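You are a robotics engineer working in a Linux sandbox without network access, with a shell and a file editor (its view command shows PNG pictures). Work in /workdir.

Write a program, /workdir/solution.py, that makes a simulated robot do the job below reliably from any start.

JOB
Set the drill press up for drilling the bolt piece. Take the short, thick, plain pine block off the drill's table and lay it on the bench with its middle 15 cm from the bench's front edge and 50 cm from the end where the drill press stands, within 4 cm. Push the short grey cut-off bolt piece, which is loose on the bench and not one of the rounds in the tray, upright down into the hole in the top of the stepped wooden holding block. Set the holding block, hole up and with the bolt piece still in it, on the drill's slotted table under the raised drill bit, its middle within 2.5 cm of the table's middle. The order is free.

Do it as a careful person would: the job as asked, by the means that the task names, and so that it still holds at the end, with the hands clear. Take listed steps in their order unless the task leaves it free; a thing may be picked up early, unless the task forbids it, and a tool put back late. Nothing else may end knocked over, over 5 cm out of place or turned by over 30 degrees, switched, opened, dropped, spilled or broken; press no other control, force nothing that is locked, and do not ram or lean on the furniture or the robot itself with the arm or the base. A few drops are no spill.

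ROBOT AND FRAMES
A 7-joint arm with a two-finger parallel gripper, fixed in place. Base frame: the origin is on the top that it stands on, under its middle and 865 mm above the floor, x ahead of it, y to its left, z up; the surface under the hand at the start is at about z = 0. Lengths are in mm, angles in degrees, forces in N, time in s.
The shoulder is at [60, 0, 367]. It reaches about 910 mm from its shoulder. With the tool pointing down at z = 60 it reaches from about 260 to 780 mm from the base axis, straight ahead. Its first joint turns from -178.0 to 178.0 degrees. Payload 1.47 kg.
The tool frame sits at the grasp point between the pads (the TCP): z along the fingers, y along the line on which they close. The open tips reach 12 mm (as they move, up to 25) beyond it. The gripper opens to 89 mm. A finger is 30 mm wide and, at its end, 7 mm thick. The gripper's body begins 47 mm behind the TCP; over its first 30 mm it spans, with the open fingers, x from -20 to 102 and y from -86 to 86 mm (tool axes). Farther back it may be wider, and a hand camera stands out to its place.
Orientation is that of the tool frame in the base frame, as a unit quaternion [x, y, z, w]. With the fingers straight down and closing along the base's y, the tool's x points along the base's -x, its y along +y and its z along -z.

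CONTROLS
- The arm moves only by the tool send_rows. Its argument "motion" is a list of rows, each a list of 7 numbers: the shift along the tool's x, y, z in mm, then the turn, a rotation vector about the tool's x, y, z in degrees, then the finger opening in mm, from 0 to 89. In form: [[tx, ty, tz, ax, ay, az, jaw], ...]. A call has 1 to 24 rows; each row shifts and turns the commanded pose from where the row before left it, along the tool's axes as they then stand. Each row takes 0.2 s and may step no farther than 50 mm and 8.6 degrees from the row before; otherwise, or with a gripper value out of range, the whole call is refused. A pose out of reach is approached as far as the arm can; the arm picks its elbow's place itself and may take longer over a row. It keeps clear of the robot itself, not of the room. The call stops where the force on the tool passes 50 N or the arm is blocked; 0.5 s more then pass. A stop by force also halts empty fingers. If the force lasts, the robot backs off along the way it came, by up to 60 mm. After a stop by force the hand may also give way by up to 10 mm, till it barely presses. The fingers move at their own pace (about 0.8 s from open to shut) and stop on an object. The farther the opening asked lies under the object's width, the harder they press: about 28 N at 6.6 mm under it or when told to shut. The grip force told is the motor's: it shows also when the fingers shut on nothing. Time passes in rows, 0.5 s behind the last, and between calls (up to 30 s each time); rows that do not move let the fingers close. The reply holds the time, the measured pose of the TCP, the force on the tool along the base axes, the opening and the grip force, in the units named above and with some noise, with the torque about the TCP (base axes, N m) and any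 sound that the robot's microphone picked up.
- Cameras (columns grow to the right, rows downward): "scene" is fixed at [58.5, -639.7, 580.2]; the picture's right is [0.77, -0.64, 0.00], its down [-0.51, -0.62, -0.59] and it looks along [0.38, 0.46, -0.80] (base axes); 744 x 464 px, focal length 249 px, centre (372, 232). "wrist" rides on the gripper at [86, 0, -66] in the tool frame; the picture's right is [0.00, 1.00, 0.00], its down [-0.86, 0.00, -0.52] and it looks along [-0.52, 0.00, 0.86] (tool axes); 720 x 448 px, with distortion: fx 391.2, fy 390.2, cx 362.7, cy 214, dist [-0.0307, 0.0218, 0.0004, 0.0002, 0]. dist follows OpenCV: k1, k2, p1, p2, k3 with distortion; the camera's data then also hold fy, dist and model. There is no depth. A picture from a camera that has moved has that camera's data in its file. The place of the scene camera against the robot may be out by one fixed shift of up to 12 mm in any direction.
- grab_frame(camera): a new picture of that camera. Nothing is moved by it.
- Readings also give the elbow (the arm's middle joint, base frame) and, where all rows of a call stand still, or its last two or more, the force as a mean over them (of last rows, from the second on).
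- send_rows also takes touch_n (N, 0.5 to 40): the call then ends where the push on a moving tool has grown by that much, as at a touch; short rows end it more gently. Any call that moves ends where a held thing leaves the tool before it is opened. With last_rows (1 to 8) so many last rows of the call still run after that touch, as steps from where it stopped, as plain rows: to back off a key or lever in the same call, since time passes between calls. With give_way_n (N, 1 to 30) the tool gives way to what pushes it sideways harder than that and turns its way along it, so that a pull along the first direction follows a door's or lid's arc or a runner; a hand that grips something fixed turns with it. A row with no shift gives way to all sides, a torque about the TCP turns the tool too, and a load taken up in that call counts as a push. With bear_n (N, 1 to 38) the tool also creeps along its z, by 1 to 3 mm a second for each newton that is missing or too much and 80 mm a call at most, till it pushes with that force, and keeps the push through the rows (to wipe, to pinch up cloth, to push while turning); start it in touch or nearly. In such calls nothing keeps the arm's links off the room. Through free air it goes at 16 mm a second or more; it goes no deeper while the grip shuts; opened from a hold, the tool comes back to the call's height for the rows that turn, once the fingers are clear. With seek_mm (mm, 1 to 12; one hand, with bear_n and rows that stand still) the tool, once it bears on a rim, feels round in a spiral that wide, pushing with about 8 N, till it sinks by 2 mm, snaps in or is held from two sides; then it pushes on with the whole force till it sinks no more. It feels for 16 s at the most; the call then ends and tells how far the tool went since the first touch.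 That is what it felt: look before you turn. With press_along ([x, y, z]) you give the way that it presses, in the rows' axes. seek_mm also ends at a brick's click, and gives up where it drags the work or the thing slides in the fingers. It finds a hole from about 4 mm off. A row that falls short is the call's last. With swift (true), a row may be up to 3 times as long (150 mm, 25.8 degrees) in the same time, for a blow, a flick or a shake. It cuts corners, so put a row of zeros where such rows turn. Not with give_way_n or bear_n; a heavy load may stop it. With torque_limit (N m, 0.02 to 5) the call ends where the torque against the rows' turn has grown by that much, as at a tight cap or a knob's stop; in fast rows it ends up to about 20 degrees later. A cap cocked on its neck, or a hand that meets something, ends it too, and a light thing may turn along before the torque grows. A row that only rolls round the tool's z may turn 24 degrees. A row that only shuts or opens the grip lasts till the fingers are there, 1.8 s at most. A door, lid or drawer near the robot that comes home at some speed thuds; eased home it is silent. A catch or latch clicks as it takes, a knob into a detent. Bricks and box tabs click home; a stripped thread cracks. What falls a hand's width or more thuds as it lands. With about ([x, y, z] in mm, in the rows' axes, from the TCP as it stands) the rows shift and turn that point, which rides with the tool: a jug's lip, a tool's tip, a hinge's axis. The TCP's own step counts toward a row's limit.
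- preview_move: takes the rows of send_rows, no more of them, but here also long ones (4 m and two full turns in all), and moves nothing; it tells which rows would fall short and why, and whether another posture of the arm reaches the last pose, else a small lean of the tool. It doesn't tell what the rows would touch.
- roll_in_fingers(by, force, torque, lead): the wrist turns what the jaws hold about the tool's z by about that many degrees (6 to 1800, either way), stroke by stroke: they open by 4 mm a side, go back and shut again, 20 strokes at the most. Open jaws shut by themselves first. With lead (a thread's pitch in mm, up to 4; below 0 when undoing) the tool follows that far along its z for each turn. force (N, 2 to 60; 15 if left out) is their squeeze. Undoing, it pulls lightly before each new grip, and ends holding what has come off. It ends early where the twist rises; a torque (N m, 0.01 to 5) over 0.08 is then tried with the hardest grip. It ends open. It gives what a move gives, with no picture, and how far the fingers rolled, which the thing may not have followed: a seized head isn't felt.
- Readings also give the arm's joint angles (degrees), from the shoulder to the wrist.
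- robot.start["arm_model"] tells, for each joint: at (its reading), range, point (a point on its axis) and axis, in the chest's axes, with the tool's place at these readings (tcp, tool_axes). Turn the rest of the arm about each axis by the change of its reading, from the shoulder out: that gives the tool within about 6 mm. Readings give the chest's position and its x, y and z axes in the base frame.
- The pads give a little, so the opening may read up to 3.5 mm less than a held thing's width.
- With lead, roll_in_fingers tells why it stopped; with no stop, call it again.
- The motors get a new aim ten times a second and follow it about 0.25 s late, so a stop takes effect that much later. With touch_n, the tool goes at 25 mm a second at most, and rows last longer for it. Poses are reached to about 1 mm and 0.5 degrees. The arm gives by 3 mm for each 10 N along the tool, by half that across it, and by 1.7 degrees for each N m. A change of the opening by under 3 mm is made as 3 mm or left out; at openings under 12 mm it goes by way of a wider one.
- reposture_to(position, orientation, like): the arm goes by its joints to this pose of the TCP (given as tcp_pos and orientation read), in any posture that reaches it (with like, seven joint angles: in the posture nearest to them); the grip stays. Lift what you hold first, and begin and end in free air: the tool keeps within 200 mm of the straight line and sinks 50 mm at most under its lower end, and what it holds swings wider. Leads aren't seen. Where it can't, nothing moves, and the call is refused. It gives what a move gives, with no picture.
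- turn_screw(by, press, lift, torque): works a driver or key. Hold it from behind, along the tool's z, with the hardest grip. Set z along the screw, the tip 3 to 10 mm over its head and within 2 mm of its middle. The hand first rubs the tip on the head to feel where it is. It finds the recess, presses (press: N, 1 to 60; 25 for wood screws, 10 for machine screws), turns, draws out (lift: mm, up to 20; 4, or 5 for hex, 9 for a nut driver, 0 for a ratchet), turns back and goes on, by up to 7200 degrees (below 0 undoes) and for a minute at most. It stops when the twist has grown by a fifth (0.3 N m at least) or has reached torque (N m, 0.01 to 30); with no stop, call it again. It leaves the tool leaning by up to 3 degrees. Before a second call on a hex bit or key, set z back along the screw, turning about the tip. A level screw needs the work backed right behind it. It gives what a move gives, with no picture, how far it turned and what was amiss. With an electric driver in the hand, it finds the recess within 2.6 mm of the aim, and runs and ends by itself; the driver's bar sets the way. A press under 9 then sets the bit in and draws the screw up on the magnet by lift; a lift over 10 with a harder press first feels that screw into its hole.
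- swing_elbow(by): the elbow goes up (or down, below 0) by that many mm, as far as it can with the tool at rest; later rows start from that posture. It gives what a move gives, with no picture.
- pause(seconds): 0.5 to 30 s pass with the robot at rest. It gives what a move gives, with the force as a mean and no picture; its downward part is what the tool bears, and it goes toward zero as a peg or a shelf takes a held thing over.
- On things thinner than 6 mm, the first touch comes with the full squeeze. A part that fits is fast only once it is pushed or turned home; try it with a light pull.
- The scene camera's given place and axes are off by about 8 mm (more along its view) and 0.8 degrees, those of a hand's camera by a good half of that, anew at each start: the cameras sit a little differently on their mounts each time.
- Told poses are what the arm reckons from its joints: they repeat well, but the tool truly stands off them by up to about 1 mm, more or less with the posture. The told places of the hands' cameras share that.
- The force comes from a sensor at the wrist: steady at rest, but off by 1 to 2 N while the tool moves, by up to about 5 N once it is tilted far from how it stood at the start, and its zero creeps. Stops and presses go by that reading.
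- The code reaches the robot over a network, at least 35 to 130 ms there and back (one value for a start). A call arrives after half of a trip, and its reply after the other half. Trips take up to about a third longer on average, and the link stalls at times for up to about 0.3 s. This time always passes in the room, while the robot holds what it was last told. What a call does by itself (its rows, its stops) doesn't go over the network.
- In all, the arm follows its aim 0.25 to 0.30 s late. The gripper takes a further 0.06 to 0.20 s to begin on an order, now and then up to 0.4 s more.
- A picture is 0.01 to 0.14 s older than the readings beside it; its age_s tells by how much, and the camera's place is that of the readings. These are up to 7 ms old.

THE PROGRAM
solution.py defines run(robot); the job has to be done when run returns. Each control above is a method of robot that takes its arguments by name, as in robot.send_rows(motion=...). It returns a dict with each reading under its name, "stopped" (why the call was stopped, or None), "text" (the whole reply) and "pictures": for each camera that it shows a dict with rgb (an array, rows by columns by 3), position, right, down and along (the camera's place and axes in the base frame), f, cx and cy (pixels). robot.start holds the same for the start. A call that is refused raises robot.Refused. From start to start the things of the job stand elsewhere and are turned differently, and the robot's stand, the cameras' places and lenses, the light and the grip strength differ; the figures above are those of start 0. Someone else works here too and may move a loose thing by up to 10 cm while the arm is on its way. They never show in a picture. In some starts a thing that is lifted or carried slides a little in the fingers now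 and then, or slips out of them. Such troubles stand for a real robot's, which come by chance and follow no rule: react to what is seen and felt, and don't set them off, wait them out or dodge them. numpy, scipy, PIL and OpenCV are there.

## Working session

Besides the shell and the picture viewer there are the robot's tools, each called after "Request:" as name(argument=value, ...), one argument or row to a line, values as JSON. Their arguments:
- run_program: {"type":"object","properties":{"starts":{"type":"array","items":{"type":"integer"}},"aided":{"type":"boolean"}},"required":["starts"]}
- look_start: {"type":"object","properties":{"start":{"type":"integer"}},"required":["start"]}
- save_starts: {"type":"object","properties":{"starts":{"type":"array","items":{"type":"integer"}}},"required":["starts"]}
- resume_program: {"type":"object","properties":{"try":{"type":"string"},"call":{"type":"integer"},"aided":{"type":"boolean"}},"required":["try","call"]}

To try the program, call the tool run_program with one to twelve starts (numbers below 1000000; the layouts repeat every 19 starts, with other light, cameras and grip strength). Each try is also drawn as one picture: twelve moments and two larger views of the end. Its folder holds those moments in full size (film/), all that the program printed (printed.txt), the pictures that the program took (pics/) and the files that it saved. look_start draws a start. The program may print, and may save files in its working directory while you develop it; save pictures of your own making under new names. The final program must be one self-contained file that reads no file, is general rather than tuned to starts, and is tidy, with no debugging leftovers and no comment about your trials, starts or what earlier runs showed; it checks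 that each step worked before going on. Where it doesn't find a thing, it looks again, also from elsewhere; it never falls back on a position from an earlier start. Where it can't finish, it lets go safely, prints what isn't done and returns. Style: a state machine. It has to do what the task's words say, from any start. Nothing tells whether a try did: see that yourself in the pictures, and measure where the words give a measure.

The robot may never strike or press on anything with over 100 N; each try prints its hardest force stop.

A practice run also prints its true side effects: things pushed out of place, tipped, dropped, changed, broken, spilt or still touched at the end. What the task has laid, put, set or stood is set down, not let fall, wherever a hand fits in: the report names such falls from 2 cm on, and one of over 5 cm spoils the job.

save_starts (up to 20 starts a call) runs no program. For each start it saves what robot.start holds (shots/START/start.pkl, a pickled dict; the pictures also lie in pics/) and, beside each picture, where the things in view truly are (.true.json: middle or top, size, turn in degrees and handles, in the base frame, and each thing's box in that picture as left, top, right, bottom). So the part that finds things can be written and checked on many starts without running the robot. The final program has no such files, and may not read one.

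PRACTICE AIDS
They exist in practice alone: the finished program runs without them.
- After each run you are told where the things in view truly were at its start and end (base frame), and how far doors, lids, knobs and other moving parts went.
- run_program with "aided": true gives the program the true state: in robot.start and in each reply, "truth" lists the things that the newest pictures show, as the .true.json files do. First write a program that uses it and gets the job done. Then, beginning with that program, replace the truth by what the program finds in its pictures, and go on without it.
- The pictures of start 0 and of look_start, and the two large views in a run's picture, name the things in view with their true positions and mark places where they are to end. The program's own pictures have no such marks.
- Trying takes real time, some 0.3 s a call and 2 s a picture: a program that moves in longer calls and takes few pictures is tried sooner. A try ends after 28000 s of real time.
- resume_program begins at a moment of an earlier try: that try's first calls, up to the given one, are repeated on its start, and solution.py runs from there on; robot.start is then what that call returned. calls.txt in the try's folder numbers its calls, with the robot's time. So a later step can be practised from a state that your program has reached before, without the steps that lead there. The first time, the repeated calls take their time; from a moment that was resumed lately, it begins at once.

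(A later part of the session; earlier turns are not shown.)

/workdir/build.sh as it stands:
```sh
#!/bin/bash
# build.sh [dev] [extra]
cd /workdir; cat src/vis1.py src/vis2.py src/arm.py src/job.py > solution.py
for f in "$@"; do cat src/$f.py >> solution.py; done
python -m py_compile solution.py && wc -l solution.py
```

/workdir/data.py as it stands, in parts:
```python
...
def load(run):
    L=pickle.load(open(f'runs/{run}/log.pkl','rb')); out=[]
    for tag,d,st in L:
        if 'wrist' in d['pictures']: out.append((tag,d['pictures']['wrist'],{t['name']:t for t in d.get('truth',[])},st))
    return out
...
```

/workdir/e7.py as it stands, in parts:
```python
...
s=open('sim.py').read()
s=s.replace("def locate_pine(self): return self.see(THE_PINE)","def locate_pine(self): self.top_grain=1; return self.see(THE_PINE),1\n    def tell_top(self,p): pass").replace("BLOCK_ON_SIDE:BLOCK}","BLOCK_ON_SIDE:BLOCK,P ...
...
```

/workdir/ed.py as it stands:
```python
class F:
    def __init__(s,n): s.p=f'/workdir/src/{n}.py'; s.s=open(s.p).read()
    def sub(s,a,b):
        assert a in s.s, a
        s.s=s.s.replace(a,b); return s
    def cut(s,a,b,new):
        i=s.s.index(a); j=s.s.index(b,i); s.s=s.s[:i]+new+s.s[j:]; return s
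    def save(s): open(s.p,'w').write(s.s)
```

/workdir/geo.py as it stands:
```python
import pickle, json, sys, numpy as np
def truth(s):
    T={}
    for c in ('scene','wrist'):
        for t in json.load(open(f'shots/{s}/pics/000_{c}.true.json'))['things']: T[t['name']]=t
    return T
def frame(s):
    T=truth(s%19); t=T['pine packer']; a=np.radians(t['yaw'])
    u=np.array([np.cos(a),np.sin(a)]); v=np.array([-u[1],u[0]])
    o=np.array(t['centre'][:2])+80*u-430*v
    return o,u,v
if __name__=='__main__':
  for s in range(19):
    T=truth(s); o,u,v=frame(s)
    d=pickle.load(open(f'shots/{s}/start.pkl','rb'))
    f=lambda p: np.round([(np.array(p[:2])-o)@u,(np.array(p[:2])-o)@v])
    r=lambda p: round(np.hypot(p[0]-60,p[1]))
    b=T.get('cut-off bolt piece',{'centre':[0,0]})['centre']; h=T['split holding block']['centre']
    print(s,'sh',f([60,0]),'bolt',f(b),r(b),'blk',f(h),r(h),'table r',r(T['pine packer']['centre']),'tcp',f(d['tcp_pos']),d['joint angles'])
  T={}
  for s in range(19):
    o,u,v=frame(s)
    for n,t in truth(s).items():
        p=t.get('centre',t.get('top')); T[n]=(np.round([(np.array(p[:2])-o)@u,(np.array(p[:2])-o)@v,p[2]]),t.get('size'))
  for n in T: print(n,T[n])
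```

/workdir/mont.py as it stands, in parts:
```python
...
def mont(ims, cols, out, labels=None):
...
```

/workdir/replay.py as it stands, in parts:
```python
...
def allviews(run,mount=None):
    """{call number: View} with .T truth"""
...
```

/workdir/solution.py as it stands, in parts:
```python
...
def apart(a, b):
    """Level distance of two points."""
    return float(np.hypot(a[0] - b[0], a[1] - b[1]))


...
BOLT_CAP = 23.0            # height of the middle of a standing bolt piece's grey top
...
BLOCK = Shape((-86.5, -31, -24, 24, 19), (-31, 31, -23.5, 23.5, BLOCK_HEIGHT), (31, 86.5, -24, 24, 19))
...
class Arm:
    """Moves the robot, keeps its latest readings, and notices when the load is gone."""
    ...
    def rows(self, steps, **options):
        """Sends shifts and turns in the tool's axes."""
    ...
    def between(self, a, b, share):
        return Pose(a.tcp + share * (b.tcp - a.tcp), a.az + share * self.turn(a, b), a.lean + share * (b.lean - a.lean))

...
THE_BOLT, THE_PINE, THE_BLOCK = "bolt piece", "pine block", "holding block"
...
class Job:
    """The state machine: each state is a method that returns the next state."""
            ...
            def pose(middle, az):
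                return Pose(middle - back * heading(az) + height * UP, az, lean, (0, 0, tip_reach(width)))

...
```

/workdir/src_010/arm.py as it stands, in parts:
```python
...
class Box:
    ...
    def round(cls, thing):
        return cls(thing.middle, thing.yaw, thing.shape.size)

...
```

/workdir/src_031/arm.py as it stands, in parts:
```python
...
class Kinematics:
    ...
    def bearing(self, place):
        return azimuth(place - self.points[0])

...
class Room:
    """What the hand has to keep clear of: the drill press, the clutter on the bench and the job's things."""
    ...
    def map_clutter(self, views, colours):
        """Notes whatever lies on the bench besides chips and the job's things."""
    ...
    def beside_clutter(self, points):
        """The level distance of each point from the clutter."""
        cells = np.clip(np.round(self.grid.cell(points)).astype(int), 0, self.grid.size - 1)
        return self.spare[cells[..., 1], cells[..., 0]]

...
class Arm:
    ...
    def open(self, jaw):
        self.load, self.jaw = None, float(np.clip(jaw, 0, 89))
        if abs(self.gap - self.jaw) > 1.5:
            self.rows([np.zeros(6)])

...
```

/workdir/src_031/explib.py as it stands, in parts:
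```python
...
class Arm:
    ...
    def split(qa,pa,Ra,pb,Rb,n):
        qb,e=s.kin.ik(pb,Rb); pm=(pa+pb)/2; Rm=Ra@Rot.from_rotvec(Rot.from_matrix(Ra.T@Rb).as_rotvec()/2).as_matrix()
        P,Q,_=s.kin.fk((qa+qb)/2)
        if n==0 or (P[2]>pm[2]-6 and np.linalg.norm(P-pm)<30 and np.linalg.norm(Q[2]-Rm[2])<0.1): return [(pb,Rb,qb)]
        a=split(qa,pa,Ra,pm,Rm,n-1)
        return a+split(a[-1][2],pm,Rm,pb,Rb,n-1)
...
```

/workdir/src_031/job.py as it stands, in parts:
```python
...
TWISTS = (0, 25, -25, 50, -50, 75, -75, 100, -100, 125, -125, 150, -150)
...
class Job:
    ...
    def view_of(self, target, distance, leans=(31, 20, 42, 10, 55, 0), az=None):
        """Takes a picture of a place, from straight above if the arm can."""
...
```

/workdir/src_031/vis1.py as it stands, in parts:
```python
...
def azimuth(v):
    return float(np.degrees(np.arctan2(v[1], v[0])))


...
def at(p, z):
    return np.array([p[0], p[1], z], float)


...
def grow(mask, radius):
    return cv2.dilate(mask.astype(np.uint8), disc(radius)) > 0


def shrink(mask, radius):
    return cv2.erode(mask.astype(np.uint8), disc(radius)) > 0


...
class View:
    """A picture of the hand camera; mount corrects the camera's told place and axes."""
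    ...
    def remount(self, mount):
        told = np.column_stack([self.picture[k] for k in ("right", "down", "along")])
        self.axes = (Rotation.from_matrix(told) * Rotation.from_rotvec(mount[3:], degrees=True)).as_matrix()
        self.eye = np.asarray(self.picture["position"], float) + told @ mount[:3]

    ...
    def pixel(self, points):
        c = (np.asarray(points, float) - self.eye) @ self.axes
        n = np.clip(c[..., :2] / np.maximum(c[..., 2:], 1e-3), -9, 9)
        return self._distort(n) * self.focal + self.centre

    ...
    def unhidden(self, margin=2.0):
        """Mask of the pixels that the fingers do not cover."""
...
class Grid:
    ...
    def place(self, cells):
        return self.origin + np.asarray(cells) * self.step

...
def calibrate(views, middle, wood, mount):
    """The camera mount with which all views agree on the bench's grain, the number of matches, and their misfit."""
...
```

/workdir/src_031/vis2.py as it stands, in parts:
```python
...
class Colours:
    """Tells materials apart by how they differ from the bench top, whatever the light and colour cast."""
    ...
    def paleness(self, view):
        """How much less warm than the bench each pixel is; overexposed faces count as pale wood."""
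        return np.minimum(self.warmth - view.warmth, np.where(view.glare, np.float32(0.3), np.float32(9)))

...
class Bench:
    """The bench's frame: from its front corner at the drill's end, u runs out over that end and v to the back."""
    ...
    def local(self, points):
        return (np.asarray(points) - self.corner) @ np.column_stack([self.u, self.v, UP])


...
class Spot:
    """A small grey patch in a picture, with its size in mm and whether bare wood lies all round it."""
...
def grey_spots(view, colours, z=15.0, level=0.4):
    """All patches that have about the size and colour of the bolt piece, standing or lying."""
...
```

```bash
cd /workdir; python - <<'EOF'
import cv2; from mont import mont
ns=[222,225,231,252]
mont([cv2.imread(f'runs/031_start125/pics/{n:03d}_wrist.png') for n in ns],2,'v/l.png',ns)
EOF
grep -n "class Spot" -A75 src/vis2.py | head -120
```

```text
215:class Spot:
216-    """A small grey patch in a picture, with its size in mm and whether bare wood lies all round it."""
217-
218-    def __init__(self, view, pixels, z, alone):
219-        self.view, self.pixels, self.alone = view, pixels, alone
220-        rays = view.ray(pixels)
221-        rays /= np.linalg.norm(rays, axis=1)[:, None]
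222-        spread = np.linalg.eigvalsh(np.cov(rays.T))[1:].clip(0)
223-        self.width, self.length = 4 * np.sqrt(spread) * np.linalg.norm(self.place(z) - view.eye)
224-
225-    def place(self, z):
226-        return self.view.point(self.pixels.mean(0), z)
227-
228-    def as_lying_bolt(self, floor):
229-        """The bolt piece that this streak would be, turned to its threaded end, which shines less."""
230-        places = self.view.point(self.pixels, floor + BOLT_WIDTH - 2)
231-        middle = places.mean(0)
232-        axis = np.linalg.eigh(np.cov(places.T))[1][:, -1]
233-        middle = middle + np.percentile((places - middle) @ axis, (1, 99)).mean() * axis
234-        along, shine = (places - middle) @ axis, np.exp(self.view.light[self.pixels[:, 1], self.pixels[:, 0]])
235-        duller = shine[along > 5].sum() < shine[along < -5].sum()
236-        return Sighting(BOLT_LYING, at(middle, floor), azimuth(axis if duller else -axis))
237-
238-
239-def grey_spots(view, colours, z=15.0, level=0.4):
240-    """All patches that have about the size and colour of the bolt piece, standing or lying."""
241-    pale, seen = colours.paleness(view), view.unhidden()
242-    seen[[0, -1]] = seen[:, [0, -1]] = False
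243-    _, things, sizes, _ = cv2.connectedComponentsWithStats(np.uint8(grow((pale > 0.17) | ~seen, 1)))
244-    count, labels, stats, _ = cv2.connectedComponentsWithStats(np.uint8(grow(shrink((pale > level) & seen, 1), 1)))
245-    spots = []
246-    for label in range(1, count):
247-        left, top, width, height, area = stats[label]
248-        if not 12 < area < 8000:
249-            continue
250-        rows, cols = (np.argwhere(labels[top:top + height, left:left + width] == label) + (top, left)).T
251-        alone = sizes[things[rows[0], cols[0]], 4] < 2.2 * area + 70
252-        spot = Spot(view, np.column_stack([cols, rows]), z, alone)
253-        if 5 < spot.width < 12.5 and 6 < spot.length < 38 and np.percentile(pale[rows, cols], 80) > 0.56:
254-            spots.append(spot)
255-    return spots
256-
257-
258-def match_bolt(view, colours, bolt, reach):
259-    """Where, within reach of an earlier sighting, the outline of the bolt piece's grey part shows best."""
260-    ring = np.array([heading(a) for a in range(0, 360, 30)])
261-    if bolt.shape is BOLT:
262-        points = np.concatenate([radius * ring + z * UP for radius, z in ((4.7, 18.3), (4.7, 25.4), (2, 27))])
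263-    else:
264-        ring = 3.6 * ring[:, :2] @ [heading(bolt.yaw + 90), UP] + 6 * UP
265-        points = np.concatenate([ring + end * BOLT_LENGTH * heading(bolt.yaw) for end in (-0.5, 0.5)])
266-    evidence = colours.steel(view, bolt.middle[2] > 0)
267-    middle, points = bolt.middle + points.mean(0), points - points.mean(0)
268-    scale = view.focal[0] / np.linalg.norm(middle - view.eye)
269-    half = int(scale * (np.linalg.norm(points, axis=1).max() + 4))
270-    hull = cv2.convexHull(np.round(8 * (view.pixel(middle + points) - view.pixel(middle) + half)).astype(np.int32))
271-    body = cv2.fillConvexPoly(np.zeros((2 * half + 1,) * 2, np.uint8), hull, 1, shift=3) > 0
272-    seen = np.float32(view.unhidden(1))
273-    inner, outer = (cv2.filter2D(np.float32(evidence) * seen, -1, mask)
274-                    / cv2.filter2D(seen, -1, mask).clip(0.6 * mask.sum())
275-                    for mask in np.float32([body, grow(body, 2 * scale) & ~body]))
276-    grid = Grid(middle, reach, 0.2)
277-    score, = grid.draw(view, middle[2], inner - outer)
278-    shift = at(grid.xy[np.unravel_index(score.argmax(), score.shape)] - middle[:2], 0)
279-    return Sighting(bolt.shape, bolt.middle + shift, bolt.yaw, score.max())
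280-
281-
282-def best_match(view, evidence, near, reach, *rings):
283-    """Where, at the height of near, the evidence best fits rings given as (inner radius, outer radius, weight)."""
284-    grid = Grid(near, reach + 7, 0.2)
285-    image, seen = grid.draw(view, near[2], evidence, view.unhidden(1))
286-    radius = np.hypot(*np.mgrid[-33:34, -33:34]) * grid.step
287-    masks = [((radius >= inner) & (radius < outer), weight) for inner, outer, weight in rings]
288-    score = cv2.filter2D(image * seen + 0.2 * (1 - seen), -1, sum(m * weight / m.sum() for m, weight in masks))
289-    score[np.linalg.norm(grid.xy - near[:2], axis=2) > reach] = -1
290-    return at(grid.xy[np.unravel_index(score.argmax(), score.shape)], near[2]), float(score.max())
```

View /workdir/v/l.png

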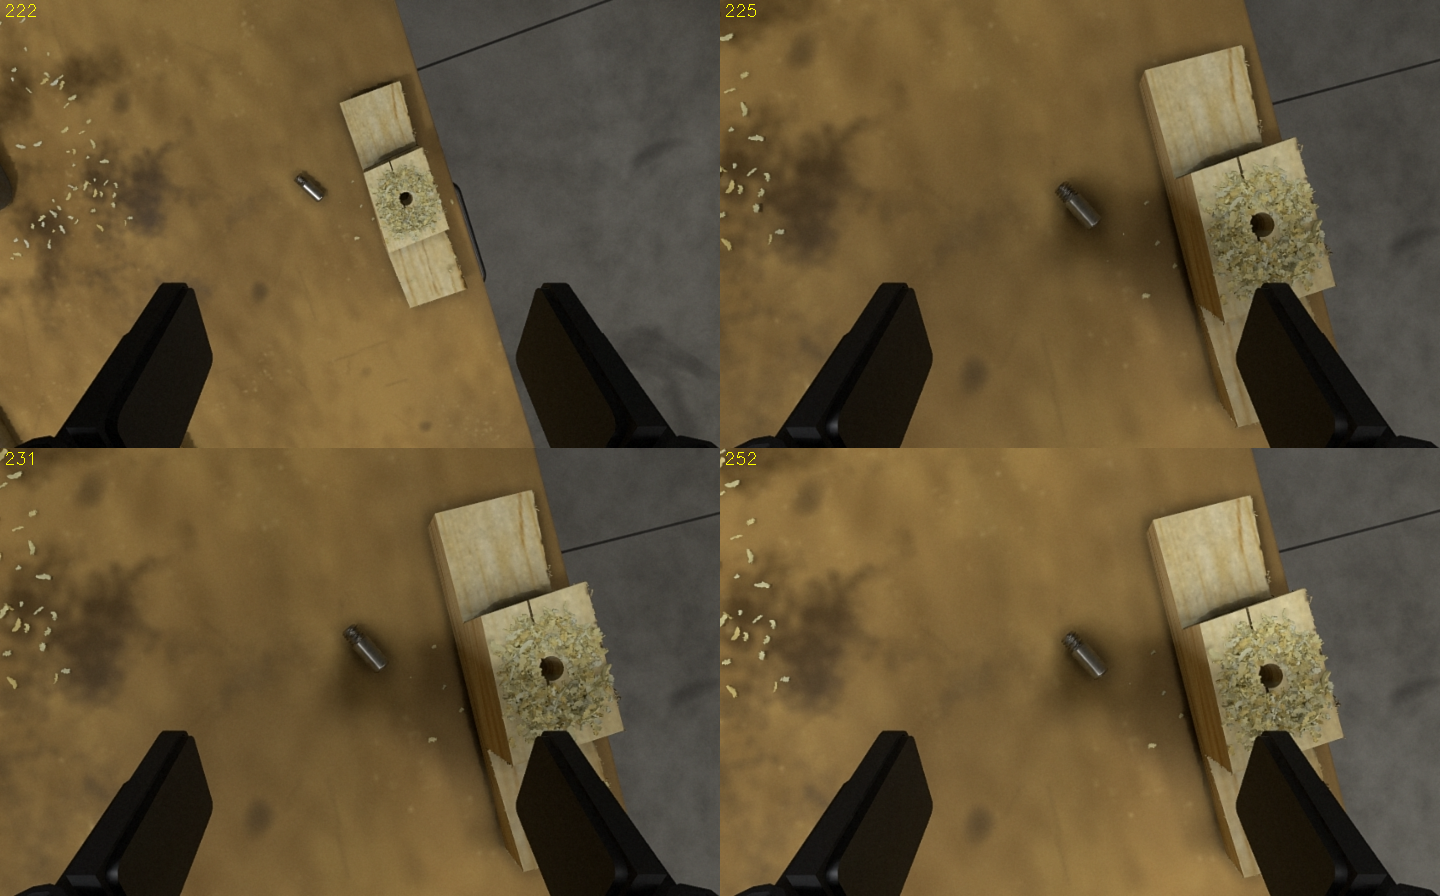

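```bash
cd /workdir; grep -n "class View" -A48 src/vis1.py | cut -d- -f2- | head -70; grep -n "class Colours" -A62 src/vis2.py | cut -d- -f2-; cat endbolt.py
```

```text
64:class View:
    """A picture of the hand camera; mount corrects the camera's told place and axes."""

    def __init__(self, picture, tcp, tool, gap, mount):
        self.picture, self.tcp, self.tool, self.gap = picture, tcp, tool, gap
        self.focal = np.array([picture["f"], picture.get("fy", picture["f"])])
        self.centre = np.array([picture["cx"], picture["cy"]])
        self.dist = np.asarray(picture.get("dist", np.zeros(5)), float)
        self.remount(mount)
        logs = np.log(blur(picture["rgb"], 0.8) + 4)
        self.light = logs[..., 1]
        self.warmth = logs[..., 0] - logs[..., 2]
        self.glare = grow(shrink(logs[..., 0] > np.log(250), 3), 3)

    def remount(self, mount):
        told = np.column_stack([self.picture[k] for k in ("right", "down", "along")])
        self.axes = (Rotation.from_matrix(told) * Rotation.from_rotvec(mount[3:], degrees=True)).as_matrix()
        self.eye = np.asarray(self.picture["position"], float) + told @ mount[:3]

    def _distort(self, n):
        k1, k2, p1, p2, k3 = self.dist
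        x, y = n[..., 0], n[..., 1]
        r = np.minimum(x * x + y * y, 4.0)
        s = 1 + r * (k1 + r * (k2 + r * k3))
        return np.stack([x * s + 2 * p1 * x * y + p2 * (r + 2 * x * x),
                         y * s + p1 * (r + 2 * y * y) + 2 * p2 * x * y], -1)

    def pixel(self, points):
        c = (np.asarray(points, float) - self.eye) @ self.axes
        n = np.clip(c[..., :2] / np.maximum(c[..., 2:], 1e-3), -9, 9)
        return self._distort(n) * self.focal + self.centre

    def ray(self, pixels):
        seen = (np.asarray(pixels, float) - self.centre) / self.focal
        n = seen
        for _ in range(4):
            n = n + seen - self._distort(n)
        return np.concatenate([n, np.ones_like(n[..., :1])], -1) @ self.axes.T

    def point(self, pixels, z):
        """Where the rays of these pixels meet the level plane at height z."""
        d = self.ray(pixels)
        return self.eye + d * (z - self.eye[2]) / np.minimum(d[..., 2:], -1e-3)

    def outline(self, points):
        """Mask of the convex hull of these points."""
        mask = np.zeros(self.light.shape, np.uint8)
        hull = cv2.convexHull(np.round(self.pixel(points) * 8).astype(np.int32))
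        return cv2.fillConvexPoly(mask, hull, 1, shift=3) > 0
7:class Colours:
    """Tells materials apart by how they differ from the bench top, whatever the light and colour cast."""

    def __init__(self, views):
        warmth = np.concatenate([blur(v.warmth, 3)[v.unhidden(7)] for v in views])
        light = np.concatenate([v.light[v.unhidden(7)] for v in views])
        bench = np.abs(warmth - np.percentile(warmth, 90)) < 0.08
        self.warmth, self.light = float(np.median(warmth[bench])), float(np.median(light[bench]))

    def paleness(self, view):
        """How much less warm than the bench each pixel is; overexposed faces count as pale wood."""
        return np.minimum(self.warmth - view.warmth, np.where(view.glare, np.float32(0.3), np.float32(9)))

    def steel(self, view, on_block):
        return ramp(self.paleness(view), *((0.42, 0.56) if on_block else (0.06, 0.24)))

    def deal(self, view):
        """The holding block's wood."""
        pale = self.paleness(view)
        return ramp(pale, 0.12, 0.28) * ramp(pale, 0.63, 0.52)

    def flank(self, view):
        """The holding block with its dark brown side up."""
        return np.maximum(self.deal(view), ramp(self.paleness(view) + 0.2 * (view.light - self.light), -0.17, -0.3))

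    def pine(self, view):
        pale = self.paleness(view)
        return ramp(pale, 0.06, 0.16) * ramp(pale, 0.42, 0.32) * ramp(view.light - self.light, -0.7, -0.3)

    def bright(self, view):
        """Either wood, as against the drill's dark table."""
        pale = self.paleness(view)
        return ramp(view.light - self.light, -0.45, 0.1) * ramp(pale, 0.04, 0.14) * ramp(pale, 0.68, 0.58)


class Bench:
    """The bench's frame: from its front corner at the drill's end, u runs out over that end and v to the back."""

    def __init__(self, corner, yaw):
        self.corner, self.yaw = corner, yaw
        self.u, self.v = heading(yaw), heading(yaw + 90)

    def place(self, u, v, z=0.0):
        return self.corner + u * self.u + v * self.v + z * UP

    def local(self, points):
        return (np.asarray(points) - self.corner) @ np.column_stack([self.u, self.v, UP])


def find_bench(views, colours):
    """The square corner that best parts the bench top from the floor, or None if none is in view."""
    grid = Grid((0, 0), 1200, 4.0)
    top, floor = np.zeros((2, grid.size, grid.size), bool)
    for view in views:
        seen, pale = view.unhidden(7), blur(colours.paleness(view), 1.5)
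        wood, stone = grid.draw(view, 0.0, seen & (pale < 0.15), seen & (pale > 0.58))
        top, floor = top | (wood > 0.5), floor | (stone > 0.5)
    top &= ~floor
    points = grid.xy[top | floor]

    def best_corner(yaw, step, floor_cost):
        worth = np.where(top, 1.0, -floor_cost)[top | floor]
        axes = np.column_stack([-heading(yaw), heading(yaw + 90)])
"""endbolt.py PREFIX: the last oblique look at the drill's table of each run"""
import sys,glob,json,cv2,numpy as np
ims=[]
for d in sorted(glob.glob(f'runs/{sys.argv[1]}*')):
    for f in sorted(glob.glob(d+'/pics/*_wrist.json'),key=lambda s:-int(s.split('/')[-1].split('_')[0])):
        j=json.load(open(f)); j=j.get('camera',j) if isinstance(j.get('camera'),dict) else j
        a=np.array(j['along']); p=np.array(j['position']); t=p+270*a
        if abs(t[2]-151)<8 and a[2]>-0.95: break
    im=cv2.imread(f[:-4]+'png')[140:270,295:425]; im=cv2.resize(im,None,fx=2,fy=2,interpolation=cv2.INTER_CUBIC)
    cv2.putText(im,d.split('start')[1],(4,20),0,.7,(0,255,0),2); ims.append(im)
while len(ims)%5: ims.append(0*ims[0])
cv2.imwrite('v/a.png',np.vstack([np.hstack(ims[i:i+5]) for i in range(0,len(ims),5)]))
```

```bash
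cd /workdir; cat > picviews.py <<'EOF'
"""picviews(run) -> {call: View} from the saved pictures (jaws taken as open)"""
from replay import *
import json,glob
def picviews(run):
    out={}
    for f in sorted(glob.glob(f'runs/{run}/pics/*_wrist.json')):
        j=json.load(open(f)); j['rgb']=cv2.imread(f[:-4]+'png')[...,::-1].copy()
        C=np.column_stack([j['right'],j['down'],j['along']]); M=np.column_stack([[0,1,0],[-.857,0,-.515],[-.515,0,.857]])
        tool=C@M.T; tcp=np.array(j['position'])-tool@[86,0,-66]
        out[int(f.split('/')[-1].split('_')[0])]=View(j,tcp,tool,89,np.zeros(6))
    return out
def blob(v,C,px,level,z=9):
    pale=C.paleness(v); n,lab,st,cen=cv2.connectedComponentsWithStats(np.uint8(grow(shrink(pale>level,1),1)))
    o=[]
    for l in range(1,n):
        if np.linalg.norm(cen[l]-px)<32 and st[l,4]>12:
            r,c=np.nonzero(lab==l); s=Spot(v,np.column_stack([c,r]),z,1); o.append('%.1fx%.1f p%.2f'%(s.width,s.length,np.percentile(pale[r,c],80)))
    return ' + '.join(o)
EOF
cat > t34.py <<'EOF'
from picviews import *
V=picviews('031_start125'); C=Colours([V[n] for n in V if 0<n<35]); print(C.warmth)
for n in (46,91,94,123,127,157,160,195,225,231,252,263):
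    print(n,*['| %.2f: %s'%(l,blob(V[n],C,V[n].centre,l)) for l in (.4,.3,.2)])
EOF
python t34.py
```

```text
0.7868409752845764
46 | 0.40: 2.0x3.2 p0.47 + 8.3x8.7 p0.73 | 0.30: 2.8x4.4 p0.46 + 8.8x9.3 p0.72 | 0.20: 3.1x4.9 p0.45 + 9.6x10.0 p0.71
91 | 0.40: 6.1x28.8 p0.66 | 0.30: 6.8x29.5 p0.66 | 0.20: 7.6x30.0 p0.66
94 | 0.40: 6.4x26.1 p0.76 | 0.30: 7.2x27.3 p0.75 | 0.20: 8.1x27.8 p0.74
123 | 0.40: 5.7x26.8 p0.65 | 0.30: 6.7x28.3 p0.63 | 0.20: 7.2x29.5 p0.62
127 | 0.40: 5.7x27.0 p0.71 | 0.30: 6.1x27.9 p0.71 | 0.20: 6.8x28.6 p0.70
157 | 0.40: 6.1x27.7 p0.64 | 0.30: 6.7x28.9 p0.64 | 0.20: 7.5x29.2 p0.64
160 | 0.40: 6.8x25.1 p0.74 | 0.30: 7.5x25.9 p0.74 | 0.20: 8.4x26.6 p0.74
195 | 0.40: 8.2x8.9 p0.72 | 0.30: 8.6x9.5 p0.72 | 0.20: 9.2x10.0 p0.72
225 | 0.40: 4.9x27.6 p0.64 | 0.30: 6.0x28.1 p0.63 | 0.20: 7.3x28.0 p0.61
231 | 0.40: 5.1x28.2 p0.66 | 0.30: 5.9x28.7 p0.65 | 0.20: 7.0x28.9 p0.64
252 | 0.40: 4.9x28.6 p0.65 | 0.30: 5.9x29.1 p0.64 | 0.20: 7.1x29.0 p0.63
263 | 0.40: 5.0x28.5 p0.64 | 0.30: 6.0x28.9 p0.63 | 0.20: 7.0x29.3 p0.61
```

```bash
cd /workdir; cat > t35.py <<'EOF'
from picviews import *
import os,collections
S=collections.defaultdict(list)
for d in sorted(glob.glob('runs/*/trace.txt')):
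    run=d.split('/')[1]
    try: V=allviews(run)
    except Exception as e: continue
    if len(V)<12: continue
    C=Colours(list(V.values())[:9])
    for n,v in V.items():
        t=v.T.get('cut-off bolt piece')
        if not t or v.gap<80: continue
        c=np.array(t['centre'],float); dist=np.linalg.norm(c-v.eye)
        if not 0<c[2]<15: continue
        lying=c[2]<7; top=at(c,9 if lying else 23); px=v.pixel(top); off=np.linalg.norm(px-v.centre)
        if off>(40 if dist<230 else 170) or not 170<dist<420 or not v.unhidden(14)[int(px[1]),int(px[0])]: continue
        pale=C.paleness(v); k,lab,st,cen=cv2.connectedComponentsWithStats(np.uint8(grow(shrink(pale>.4,1),1)))
        ls=[l for l in range(1,k) if np.linalg.norm(cen[l]-px)<12*391/dist and st[l,4]>8]
        w=l_=p=0
        if ls:
            r,cc=np.nonzero(lab==max(ls,key=lambda l:st[l,4])); s=Spot(v,np.column_stack([cc,r]),15,1); w,l_,p=s.width,s.length,np.percentile(pale[r,cc],80)
        S['lying' if lying else 'standing','far' if dist>230 else 'above' if v.axes[2,2]<-.97 else 'aslant'].append((w,l_,p,run,n))
pickle.dump(dict(S),open('boltstats.pkl','wb'))
np.set_printoptions(precision=2)
for k,a in sorted(S.items()):
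    A=np.array([x[:3] for x in a if x[0]]); print(k,len(a),'none',[x[3:] for x in a if not x[0]][:5])
    for i,nm in enumerate(('w','l','p')): print('   ',nm,np.percentile(A[:,i],(0,3,10,50,90,97,100)))
EOF
time python t35.py
```

```text
('lying', 'above') 29 none []
    w [4.92 4.95 4.98 6.03 6.48 6.51 6.56]
    l [25.81 26.07 26.34 26.72 27.25 27.48 27.96]
    p [0.65 0.66 0.68 0.71 0.75 0.77 0.78]
('lying', 'aslant') 24 none []
    w [5.05 5.12 5.43 6.32 7.02 7.38 7.42]
    l [17.46 20.85 23.02 24.87 26.39 26.79 27.44]
    p [0.68 0.69 0.71 0.75 0.78 0.78 0.79]
('lying', 'far') 131 none []
    w [5.27 5.51 5.76 6.25 7.84 8.13 8.63]
    l [23.48 24.03 24.98 26.91 27.68 28.08 28.64]
    p [0.62 0.69 0.7  0.73 0.76 0.77 0.8 ]
('standing', 'above') 69 none []
    w [7.43 7.52 7.64 7.95 8.16 8.27 8.36]
    l [7.87 8.08 8.13 8.51 9.01 9.11 9.48]
    p [0.71 0.72 0.72 0.74 0.75 0.76 0.76]
('standing', 'aslant') 77 none [('008_start11', 35), ('008_start11', 83), ('008_start11', 179), ('008_start11', 295), ('008_start11', 338)]
    w [1.27 1.63 2.15 7.53 8.1  8.6  9.29]
    l [ 2.21  2.61  4.04 10.54 11.68 12.52 12.86]
    p [0.43 0.44 0.46 0.7  0.73 0.75 0.76]
('standing', 'far') 209 none []
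    w [6.16 6.4  6.88 7.5  8.05 8.23 8.78]
    l [ 7.03  7.41  7.9   9.02 11.76 12.66 13.46]
    p [0.63 0.65 0.68 0.72 0.76 0.77 0.79]
real	0m14.812s
user	0m12.556s
sys	0m2.632s
```

```bash
cd /workdir; python - <<'EOF'
import pickle,collections
S=pickle.load(open('boltstats.pkl','rb')); print(collections.Counter(x[3] for x in S['standing','aslant'] if x[0]<5.8))
EOF
cat > e32.py <<'EOF'
from ed import F
f = F('vis2')
f.sub('''        if 5 < spot.width < 12.5 and 6 < spot.length < 38 and np.percentile(pale[rows, cols], 80) > 0.56:
''', '''        thinnest = 3 if spot.length > 16 else 5    # lying, it shows grey only along its ridge
        if thinnest < spot.width < 12.5 and 6 < spot.length < 38 and np.percentile(pale[rows, cols], 80) > 0.56:
''')
f.save()
f = F('job')
f.sub('''        self.slipped = set()
''', '''        self.misses = 0        # searches in vain since the last grip
        self.slipped = set()
''')
f.sub('''    def search(self, name):
''', '''    def fresh_view(self, target, distance):
        """A picture from above, which after each search in vain is taken from another side and height."""
        az = self.bearing(target) + 1.5 * TWISTS[self.misses % 5]
        return self.view_of(target, distance + 20 * (self.misses % 3), az=az)

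    def search(self, name):
''')
f.sub('''            view = self.view_of(place, 330)
            if view is not None:
                yield view, place
''', '''            view = self.fresh_view(place, 330)
            if view is not None:
                yield view, place
        self.misses += 1
''')
f.sub('''                self.transfer = t
                return self.pick_up
''', '''                self.transfer, self.misses = t, 0
                return self.pick_up
''')
f.sub('above = self.view_of(place, 190)', 'above = self.fresh_view(place, 190)')
f.save()
EOF
python e32.py
cat > t36.py <<'EOF'
# new candidates admitted by the thinner limit, away from the true bolt
from picviews import *
from geo import frame
import collections
for run in ['031_start125','031_start120','031_start126','031_start127','024_start112','024_start118','024_start115','015_start109','031_start136']:
    V=picviews(run); C=Colours([V[n] for n in V if 0<n<35]); o,u,v=[np.array(a)[:2] for a in frame(int(run.split('start')[1])%19)]
    cnt=collections.Counter()
    for n,w in V.items():
        for s in grey_spots(w,C):
            if s.width<=5:
                p=s.place(15)[:2]-o; cnt[int(round(p@u/20)*20),int(round(p@v/20)*20),bool(s.alone)]+=1
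    print(run,len(V),dict(cnt))
EOF
python t36.py
```

```text
Counter({'008_start11': 16})
031_start125 123 {(-380, 340, False): 25, (-180, 720, False): 1, (-260, 740, False): 1, (-280, 760, False): 1, (-380, 300, False): 23, (-480, 380, False): 1, (-760, 380, False): 1, (-740, 400, False): 1, (-440, 320, False): 1, (-240, 120, True): 20, (-380, 340, True): 6, (-580, 340, False): 4, (-600, 460, False): 8, (-680, 500, False): 7, (-740, 380, False): 3, (-600, 340, False): 2, (-740, 360, False): 1}
031_start120 31 {(-720, 400, False): 1, (-740, 840, False): 1, (-60, 340, False): 1, (-380, 340, True): 2, (-420, 320, False): 1, (-380, 340, False): 9, (-600, 540, False): 1, (-680, 520, False): 1, (-380, 300, False): 4, (-80, 1120, False): 1}
031_start126 31 {(-380, 300, False): 1, (-380, 340, True): 1, (-380, 320, False): 9, (-440, 340, False): 1, (-440, 300, False): 1, (-440, 380, False): 1, (-160, 720, False): 1, (-220, 720, False): 1, (-60, 320, False): 1, (-320, 520, False): 1, (-360, 320, True): 1, (-360, 340, False): 1, (-380, 280, False): 8, (-380, 340, False): 1, (-740, 240, False): 2}
031_start127 31 {(-720, 400, False): 1, (-680, 520, False): 1, (-380, 340, False): 9, (-380, 300, False): 5, (0, 360, False): 1, (-600, 540, False): 1, (-680, 500, False): 1, (-420, 480, False): 2, (-100, 1080, False): 1, (-660, 560, False): 1}
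024_start112 42 {(-380, 340, False): 10, (-420, 320, False): 1, (-600, 560, False): 2, (-380, 300, False): 3, (-240, 240, False): 1}
024_start118 63 {(-380, 300, False): 2, (-460, 320, False): 1, (-380, 340, True): 3, (-380, 340, False): 7, (0, 220, False): 1, (-360, 340, False): 14, (-740, 380, False): 1, (-380, 280, False): 10, (-220, 420, False): 2, (-280, 460, False): 1, (-260, 300, True): 1, (-220, 280, True): 1, (-360, 300, False): 8, (-720, 200, False): 1, (-600, 460, False): 1, (-360, 280, False): 1, (0, 340, False): 1}
024_start115 48 {(-720, 840, False): 1, (-680, 520, False): 1, (-180, 720, False): 1, (-220, 720, False): 1, (-240, 740, False): 1, (-260, 740, False): 1, (-380, 340, True): 1, (-380, 280, False): 17, (-380, 340, False): 18, (-460, 400, False): 1, (-740, 380, False): 2, (-80, 940, False): 1, (-100, 900, False): 1}
015_start109 56 {(-180, 720, False): 1, (-380, 340, False): 10, (-380, 320, False): 1, (-380, 280, False): 4, (-600, 540, False): 1, (-680, 500, False): 1, (-380, 340, True): 4, (-480, 580, False): 1, (-160, 340, False): 2, (-520, 380, False): 2, (-480, 600, False): 1, (-180, 340, False): 1, (-540, 380, False): 1}
031_start136 34 {(-180, 700, False): 1, (-380, 340, False): 15, (-380, 320, False): 2, (-380, 280, False): 8, (-600, 540, False): 1, (-440, 320, False): 2, (-580, 440, False): 1, (-600, 180, False): 1, (-380, 340, True): 1}
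```

```bash
cd /workdir; cat > t37.py <<'EOF'
from picviews import *
from geo import frame
np.set_printoptions(precision=2)
H=[];B=[]
for run in ['031_start125','031_start120','031_start126','031_start127','024_start112','024_start118','024_start115','015_start109','031_start136','031_start122','031_start123','024_start117','024_start110','024_start111']:
    V=picviews(run); sv=[V[n] for n in V if n>0][:9]; C=Colours(sv); o,u,v=frame(int(run.split('start')[1])%19); b=Bench(at(o,0),azimuth(u))
    m=np.zeros(6)
    for _ in range(2): m,_,_=calibrate(sv,b.place(-330,300),C.warmth,m)
    R=Room(b,b.place(-80,450,135),np.array([60,0,367.])); R.map_clutter(sv,C)
    ends=[R.beside_clutter([b.place(-378,vv)])[0] for vv in (270,280,290,340,350,360)]
    for n,w in V.items():
        w.remount(m)
        for s in grey_spots(w,C):
            p=b.local(s.place(13))
            if s.length>16 and abs(p[0]+378)<14 and 265<p[1]<365:
                H.append((s.width,s.length,R.beside_clutter([s.place(15)])[0],s.alone,np.linalg.norm(w.eye-s.place(13)),w.axes[2,2],p[0],p[1]))
    print(run,np.round(ends))
H=np.array(H); np.save('handle.npy',H)
for nm,m in (('far',H[:,4]>260),('close',H[:,4]<=260),('alone',H[:,3]>0)):
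    print(nm,m.sum())
    for i,k in enumerate(('w','l','beside')): print('   ',k,np.percentile(H[m,i],(0,10,50,90,97,100)))
EOF
time python t37.py
```

```text
031_start125 [6. 2. 0. 2. 0. 6.]
031_start120 [6. 2. 2. 3. 0. 6.]
031_start126 [6. 3. 2. 3. 2. 8.]
031_start127 [6. 2. 2. 3. 0. 8.]
024_start112 [6. 2. 0. 2. 0. 8.]
024_start118 [6. 3. 2. 3. 0. 8.]
024_start115 [6. 3. 3. 4. 2. 8.]
015_start109 [4. 0. 0. 2. 0. 6.]
031_start136 [0. 2. 0. 2. 0. 6.]
031_start122 [6. 2. 2. 3. 2. 8.]
031_start123 [ 4.  2.  2.  3.  2. 10.]
024_start117 [0. 2. 0. 2. 0. 8.]
024_start110 [6. 0. 0. 0. 0. 6.]
024_start111 [6. 0. 0. 0. 0. 6.]
far 483
    w [ 3.3   3.79  4.43  8.85  9.19 12.49]
    l [16.   17.49 32.23 36.64 37.37 37.77]
    beside [0.  0.  0.  0.  0.  2.8]
close 60
    w [3.13 3.53 4.06 7.06 9.07 9.77]
    l [16.13 17.91 30.78 36.91 37.3  37.62]
    beside [0. 0. 0. 0. 0. 4.]
alone 28
    w [3.47 3.89 4.43 4.57 4.75 4.84]
    l [29.19 30.87 33.59 35.5  35.76 36.32]
    beside [0. 0. 0. 0. 0. 0.]
real	1m3.794s
user	1m21.645s
sys	0m1.117s
```

```bash
cd /workdir; cat > e33.py <<'EOF'
from ed import F
f = F('job')
f.sub('''        places = [spot.place(BOLT_CAP) for view in views for spot in grey_spots(view, colours) if spot.alone]
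''', '''        places = [s.place(BOLT_CAP) for view in views for s in grey_spots(view, colours) if s.alone and not s.thin]
''')
f.sub('''    def spot_near(self, view, place, reach):
        spots = [s for level in (0.4, 0.55) for s in grey_spots(view, self.colours, place[2], level)]
''', '''    def spots(self, view, z=15.0, level=0.4):
        """Grey spots that may be the bolt piece; a thin one beside the clutter is rather a rod of some tool."""
        spots = grey_spots(view, self.colours, z, level)
        return [s for s in spots if not s.thin or self.room.beside_clutter([s.place(z)])[0] > 12]

    def spot_near(self, view, place, reach):
        spots = [s for level in (0.4, 0.55) for s in self.spots(view, place[2], level)]
''')
f.sub('''            spots = [s.place(15) for s in grey_spots(view, self.colours)
                     if s.alone or self.room.beside_clutter([s.place(15)])[0] > 3]
            spots += [s.place(z + 8) for *_, z in BLOCK.faces[:2] for s in grey_spots(view, self.colours, z, 0.55)
''', '''            spots = [s.place(15) for s in self.spots(view) if s.alone or self.room.beside_clutter([s.place(15)])[0] > 3]
            spots += [s.place(z + 8) for *_, z in BLOCK.faces[:2] for s in self.spots(view, z, 0.55)
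''')
f.save()
f = F('vis2')
f.sub('''        thinnest = 3 if spot.length > 16 else 5    # lying, it shows grey only along its ridge
        if thinnest < spot.width < 12.5 and 6 < spot.length < 38 and np.percentile(pale[rows, cols], 80) > 0.56:
''', '''        shortest = 16 if spot.thin else 6    # it looks thin only when lying, with no more than its ridge grey
        if 3 < spot.width < 12.5 and shortest < spot.length < 38 and np.percentile(pale[rows, cols], 80) > 0.56:
''')
f.sub('''        self.width, self.length = 4 * np.sqrt(spread) * np.linalg.norm(self.place(z) - view.eye)
''', '''        self.width, self.length = 4 * np.sqrt(spread) * np.linalg.norm(self.place(z) - view.eye)
        self.thin = self.width < 5
''')
f.save()
EOF
python e33.py; python sim.py | grep -c OK; ./build.sh; awk 'length>120' solution.py | wc -l; cat src/fault2.py src/fault3.py src/fault4.py
```

```text
19
1545 solution.py
0


# ---------------- dev only: drop each thing once, at a random point of its carry
_left = {}
def _faulty(name):
    m = getattr(Arm, name)
    def g(a, pose, *args):
        if not _left:
            r = np.random.default_rng(int(a.robot.start['pictures']['wrist']['rgb'].sum()))
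            _left.update({THE_BOLT: r.uniform(20, 220), THE_PINE: r.choice([r.uniform(70, 150), r.uniform(150, 560)]), THE_BLOCK: r.uniform(170, 400)})
        if a.load and _left[a.load.name] > 0:
            d = np.linalg.norm(pose.tcp - a.tcp); n = a.load.name; _left[n] -= d
            if _left[n] <= 0:
                _feel(a, a.between(a.pose, pose, 1 + _left[n] / d), 20.0); a.jaw = min(89, a.gap + 25); a.rows([np.zeros(6)])
        return m(a, pose, *args)
    setattr(Arm, name, g)
_feel = Arm.feel
_faulty('swing'); _faulty('feel')


# ---------------- dev only: drop each thing once, at a random point of its carry
_left = {}
def _faulty(name):
    m = getattr(Arm, name)
    def g(a, pose, *args):
        if not _left:
            r = np.random.default_rng(int(a.robot.start['pictures']['wrist']['rgb'].sum()))
            _left.update({THE_BOLT: r.uniform(20, 220), THE_PINE: r.uniform(130, 300), THE_BLOCK: r.uniform(170, 400)})
        if a.load and _left[a.load.name] > 0:
            d = np.linalg.norm(pose.tcp - a.tcp); n = a.load.name; _left[n] -= d
            if _left[n] <= 0:
                _feel(a, a.between(a.pose, pose, 1 + _left[n] / d), 20.0); a.jaw = min(89, a.gap + 25); a.rows([np.zeros(6)])
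        return m(a, pose, *args)
    setattr(Arm, name, g)
_feel = Arm.feel
_faulty('swing'); _faulty('feel')
_init = Job.__init__
def _pre(self, r):
    _init(self, r); self.done = {THE_BOLT, THE_BLOCK}
Job.__init__ = _pre


# ---------------- dev only: drop each thing once, at a random point of its carry
_left = {}
def _faulty(name):
    m = getattr(Arm, name)
    def g(a, pose, *args):
        if not _left:
            r = np.random.default_rng(int(a.robot.start['pictures']['wrist']['rgb'].sum()))
            _left.update({THE_BOLT: 0, THE_PINE: 0, THE_BLOCK: r.uniform(230, 420)})
        if a.load and _left[a.load.name] > 0:
            d = np.linalg.norm(pose.tcp - a.tcp); n = a.load.name; _left[n] -= d
            if _left[n] <= 0:
                _feel(a, a.between(a.pose, pose, 1 + _left[n] / d), 20.0); a.jaw = min(89, a.gap + 25); a.rows([np.zeros(6)])
        return m(a, pose, *args)
    setattr(Arm, name, g)
_feel = Arm.feel
_faulty('swing'); _faulty('feel')
```

Request:
resume_program(
  try="031_start125",
  call=222,
)

```text
start 125: the program crashed; ended at 277 s after 0 calls; force stops 0; side effects: none; picture: runs/032_start125/film.png
truly, at the start (base frame, mm): pine packer middle [658.0, -332.0, 151.0], turned -45.0 degrees; cut-off bolt piece middle [591.0, -206.0, 14.0], turned -154.0 degrees; holding block bore top [255.0, -475.0, 23.0], turned -45.0 degrees; split holding block middle [251.0, -471.0, 23.0], turned -45.0 degrees; top of the drill table top [672.0, -318.0, 135.0], turned -45.0 degrees; quill lock lever middle [610.0, -313.0, 407.0], turned to 90.0 degrees (shut 0.0, open 90.0); start button middle [626.0, -359.0, 424.0], slid to -0.0 (shut 0.0, open 4.0); speed dial middle [636.0, -378.0, 454.0], turned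 to -0.0 degrees (shut 0.0, open 220.0); chuck collar middle [681.0, -325.0, 350.0], turned to -0.0 degrees (shut 0.0, open 360.0); stop button middle [655.0, -384.0, 424.0], slid to -0.0 (shut 0.0, open 4.0); chuck sleeve middle [681.0, -325.0, 326.0], turned to 0.0 degrees (shut -290.0, open 700.0); 9.5 mm drill bit middle [681.0, -325.0, 260.0], turned -45.0 degrees; belt guard lid middle [767.0, -222.0, 544.0], turned to -0.0 degrees (shut 0.0, open 105.0); feed handle middle [767.0, -355.0, 433.0], turned to -121.3 degrees (shut -122.0, open 48.0); drill table middle [688.0, -298.0, 126.0], turned to 0.0 degrees (shut 0.0, open 60.0); clamp screw middle [337.0, -174.0, 13.0], turned to -0.0 degrees (shut -6120.0, open 10440.0)
truly, at the end (base frame, mm): pine packer middle [658.0, -332.0, 151.0], turned -45.0 degrees; cut-off bolt piece middle [264.0, -401.0, 5.0], turned 128.0 degrees; holding block bore top [254.0, -475.0, 23.0], turned -45.0 degrees; split holding block middle [251.0, -471.0, 23.0], turned -45.0 degrees; top of the drill table top [672.0, -318.0, 135.0], turned -45.0 degrees; clamp screw middle [337.0, -174.0, 13.0], turned to -0.0 degrees (shut -6120.0, open 10440.0); right bench drawer middle [305.0, -303.0, -122.0], slid to 0.0 (shut 0.0, open 340.0); quill lock lever middle [610.0, -313.0, 407.0], turned to 90.0 degrees (shut 0.0, open 90.0); start button middle [626.0, -359.0, 424.0], slid to -0.0 (shut 0.0, open 4.0); 9.5 mm drill bit middle [681.0, -325.0, 260.0], turned -45.0 degrees; speed dial middle [636.0, -378.0, 454.0], turned to -0.0 degrees (shut 0.0, open 220.0); stop button middle [655.0, -384.0, 424.0], slid to -0.0 (shut 0.0, open 4.0); chuck sleeve middle [681.0, -325.0, 326.0], turned to 0.0 degrees (shut -290.0, open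 700.0); chuck collar middle [681.0, -325.0, 350.0], turned to -0.0 degrees (shut 0.0, open 360.0); rusty screw clamp middle [288.0, -73.0, 12.0], turned -45.0 degrees
truly, parts that move: quill lock lever turns from 0 (shut) to 90 (open) degrees: 90 at the start, 90 to 90 on the way, 90 at the end; start button slides from 0 (shut) to 4 (open) mm: -0 at the start, -0 to -0 on the way, -0 at the end; speed dial turns from 0 (shut) to 220 (open) degrees: -0 at the start, -0 to -0 on the way, -0 at the end; chuck collar turns from 0 (shut) to 360 (open) degrees: -0 at the start, -0 to -0 on the way, -0 at the end; stop button slides from 0 (shut) to 4 (open) mm: -0 at the start, -0 to -0 on the way, -0 at the end; chuck sleeve turns from -290 (shut) to 700 (open) degrees: 0 at the start, 0 to 0 on the way, 0 at the end; belt guard lid turns from 0 (shut) to 105 (open) degrees: -0 at the start, -0 to -0 on the way, -0 at the end; feed handle turns from -122 (shut) to 48 (open) degrees: -121.3 at the start, -121.3 to -121.3 on the way, -121.3 at the end
Traceback (most recent call last):
  File "solution.py", line 1539, in run
    job = Job(robot)
  File "solution.py", line 866, in __init__
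    self.arm = Arm(robot)
               ~~~^^^^^^^
  File "solution.py", line 695, in __init__
    camera = robot.start["pictures"]["wrist"]
             ~~~~~~~~~~~~~~~~~~~~~~~^^^^^^^^^
KeyError: 'wrist'
```

```bash
cd /workdir; sed -n 212,226p runs/031_start125/calls.txt | grep grab
```

```text
214 266.9 s grab_frame
217 269.4 s grab_frame
221 275.3 s grab_frame
224 277.8 s grab_frame
```

Request:
resume_program(
  try="031_start125",
  call=217,
)

```text
start 125: the program ran to its end; ended at 596 s after 255 calls; force stops 0; side effects: none; picture: runs/033_start125/film.png
truly, at the start (base frame, mm): pine packer middle [658.0, -332.0, 151.0], turned -45.0 degrees; cut-off bolt piece middle [591.0, -206.0, 14.0], turned -154.0 degrees; holding block bore top [255.0, -475.0, 23.0], turned -45.0 degrees; split holding block middle [251.0, -471.0, 23.0], turned -45.0 degrees; top of the drill table top [672.0, -318.0, 135.0], turned -45.0 degrees; quill lock lever middle [610.0, -313.0, 407.0], turned to 90.0 degrees (shut 0.0, open 90.0); start button middle [626.0, -359.0, 424.0], slid to -0.0 (shut 0.0, open 4.0); speed dial middle [636.0, -378.0, 454.0], turned to -0.0 degrees (shut 0.0, open 220.0); chuck collar middle [681.0, -325.0, 350.0], turned to -0.0 degrees (shut 0.0, open 360.0); stop button middle [655.0, -384.0, 424.0], slid to -0.0 (shut 0.0, open 4.0); chuck sleeve middle [681.0, -325.0, 326.0], turned to 0.0 degrees (shut -290.0, open 700.0); 9.5 mm drill bit middle [681.0, -325.0, 260.0], turned -45.0 degrees; belt guard lid middle [767.0, -222.0, 544.0], turned to -0.0 degrees (shut 0.0, open 105.0); feed handle middle [767.0, -355.0, 433.0], turned to -121.3 degrees (shut -122.0, open 48.0); drill table middle [688.0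, -298.0, 126.0], turned to 0.0 degrees (shut 0.0, open 60.0); clamp screw middle [337.0, -174.0, 13.0], turned to -0.0 degrees (shut -6120.0, open 10440.0)
truly, at the end (base frame, mm): pine packer middle [165.0, -231.0, 16.0], turned -135.0 degrees; holding block bore top [671.0, -323.0, 158.0], turned -44.0 degrees; split holding block middle [667.0, -319.0, 158.0], turned -44.0 degrees; top of the drill table top [672.0, -318.0, 135.0], turned -45.0 degrees; clamp screw middle [337.0, -174.0, 13.0], turned to -0.0 degrees (shut -6120.0, open 10440.0); clamp pad middle [270.0, -107.0, 12.0], slid to 0.0 (shut -34.0, open 58.0); rusty screw clamp middle [288.0, -73.0, 12.0], turned -45.0 degrees; steel round middle [472.0, -62.0, 9.0], turned 70.0 degrees; brass round middle [519.0, -77.0, 9.0], turned 115.0 degrees; steel round middle [502.0, -51.0, 9.0], turned 30.0 degrees; stock tray middle [523.0, -85.0, 8.0], turned -45.0 degrees; right bench drawer middle [305.0, -303.0, -122.0], slid to 0.0 (shut 0.0, open 340.0); quill lock lever middle [610.0, -313.0, 407.0], turned to 90.0 degrees (shut 0.0, open 90.0); thread tap middle [297.0, 93.0, 9.0], turned 35.0 degrees; vice screw middle [142.0, 98.0, 43.0], turned to -0.0 degrees (shut -4200.0, open 3540.0); 9.5 mm drill bit middle [681.0, -325.0, 260.0], turned -45.0 degrees
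truly, parts that move: quill lock lever turns from 0 (shut) to 90 (open) degrees: 90 at the start, 90 to 90 on the way, 90 at the end; start button slides from 0 (shut) to 4 (open) mm: -0 at the start, -0 to -0 on the way, -0 at the end; speed dial turns from 0 (shut) to 220 (open) degrees: -0 at the start, -0 to -0 on the way, -0 at the end; chuck collar turns from 0 (shut) to 360 (open) degrees: -0 at the start, -0 to -0 on the way, -0 at the end; stop button slides from 0 (shut) to 4 (open) mm: -0 at the start, -0 to -0 on the way, -0 at the end; chuck sleeve turns from -290 (shut) to 700 (open) degrees: 0 at the start, 0 to 0 on the way, 0 at the end; belt guard lid turns from 0 (shut) to 105 (open) degrees: -0 at the start, -0 to -0 on the way, -0 at the end; feed handle turns from -122 (shut) to 48 (open) degrees: -121.3 at the start, -121.3 to -121.3 on the way, -121.3 at the end
put_down: the bolt piece slipped out of the fingers
The drill press is set up.
```

```bash
cd /workdir; cp solution.py solution_033.py; rm -rf src_033; cp -r src src_033; cat > src/fault5.py <<'EOF'


# ---------------- dev only: drop the bolt twice on its way to the hole; bolt step only
_left = []
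def _faulty(name):
    m = getattr(Arm, name)
    def g(a, pose, *args):
        if a.load and _left and _state[0] > 0:
            d = np.linalg.norm(pose.tcp - a.tcp); _state[0] -= d
            if _state[0] <= 0:
                _left.pop(); _feel(a, a.between(a.pose, pose, 1 + _state[0] / d), 20.0); a.jaw = min(89, a.gap + 25); a.rows([np.zeros(6)])
        return m(a, pose, *args)
    setattr(Arm, name, g)
_feel = Arm.feel; _state = [0]
_faulty('swing'); _faulty('feel')
_init, _ins = Job.__init__, Job.insert_bolt
def _pre(self, r):
    _init(self, r); self.done = {THE_PINE, THE_BLOCK}
    g = np.random.default_rng(int(r.start['pictures']['wrist']['rgb'].sum())); _left.extend([g.uniform(.1, .8), g.uniform(.75, 1.1)])
def insert_bolt(self):
    _state[0] = _left[-1] * apart(self.arm.tcp, self.room.things[THE_BLOCK].middle) if _left else 0
    try: return _ins(self)
    finally: _state[0] = 0
Job.__init__, Job.insert_bolt = _pre, insert_bolt
EOF
./build.sh dev fault5
```

```text
1623 solution.py
```

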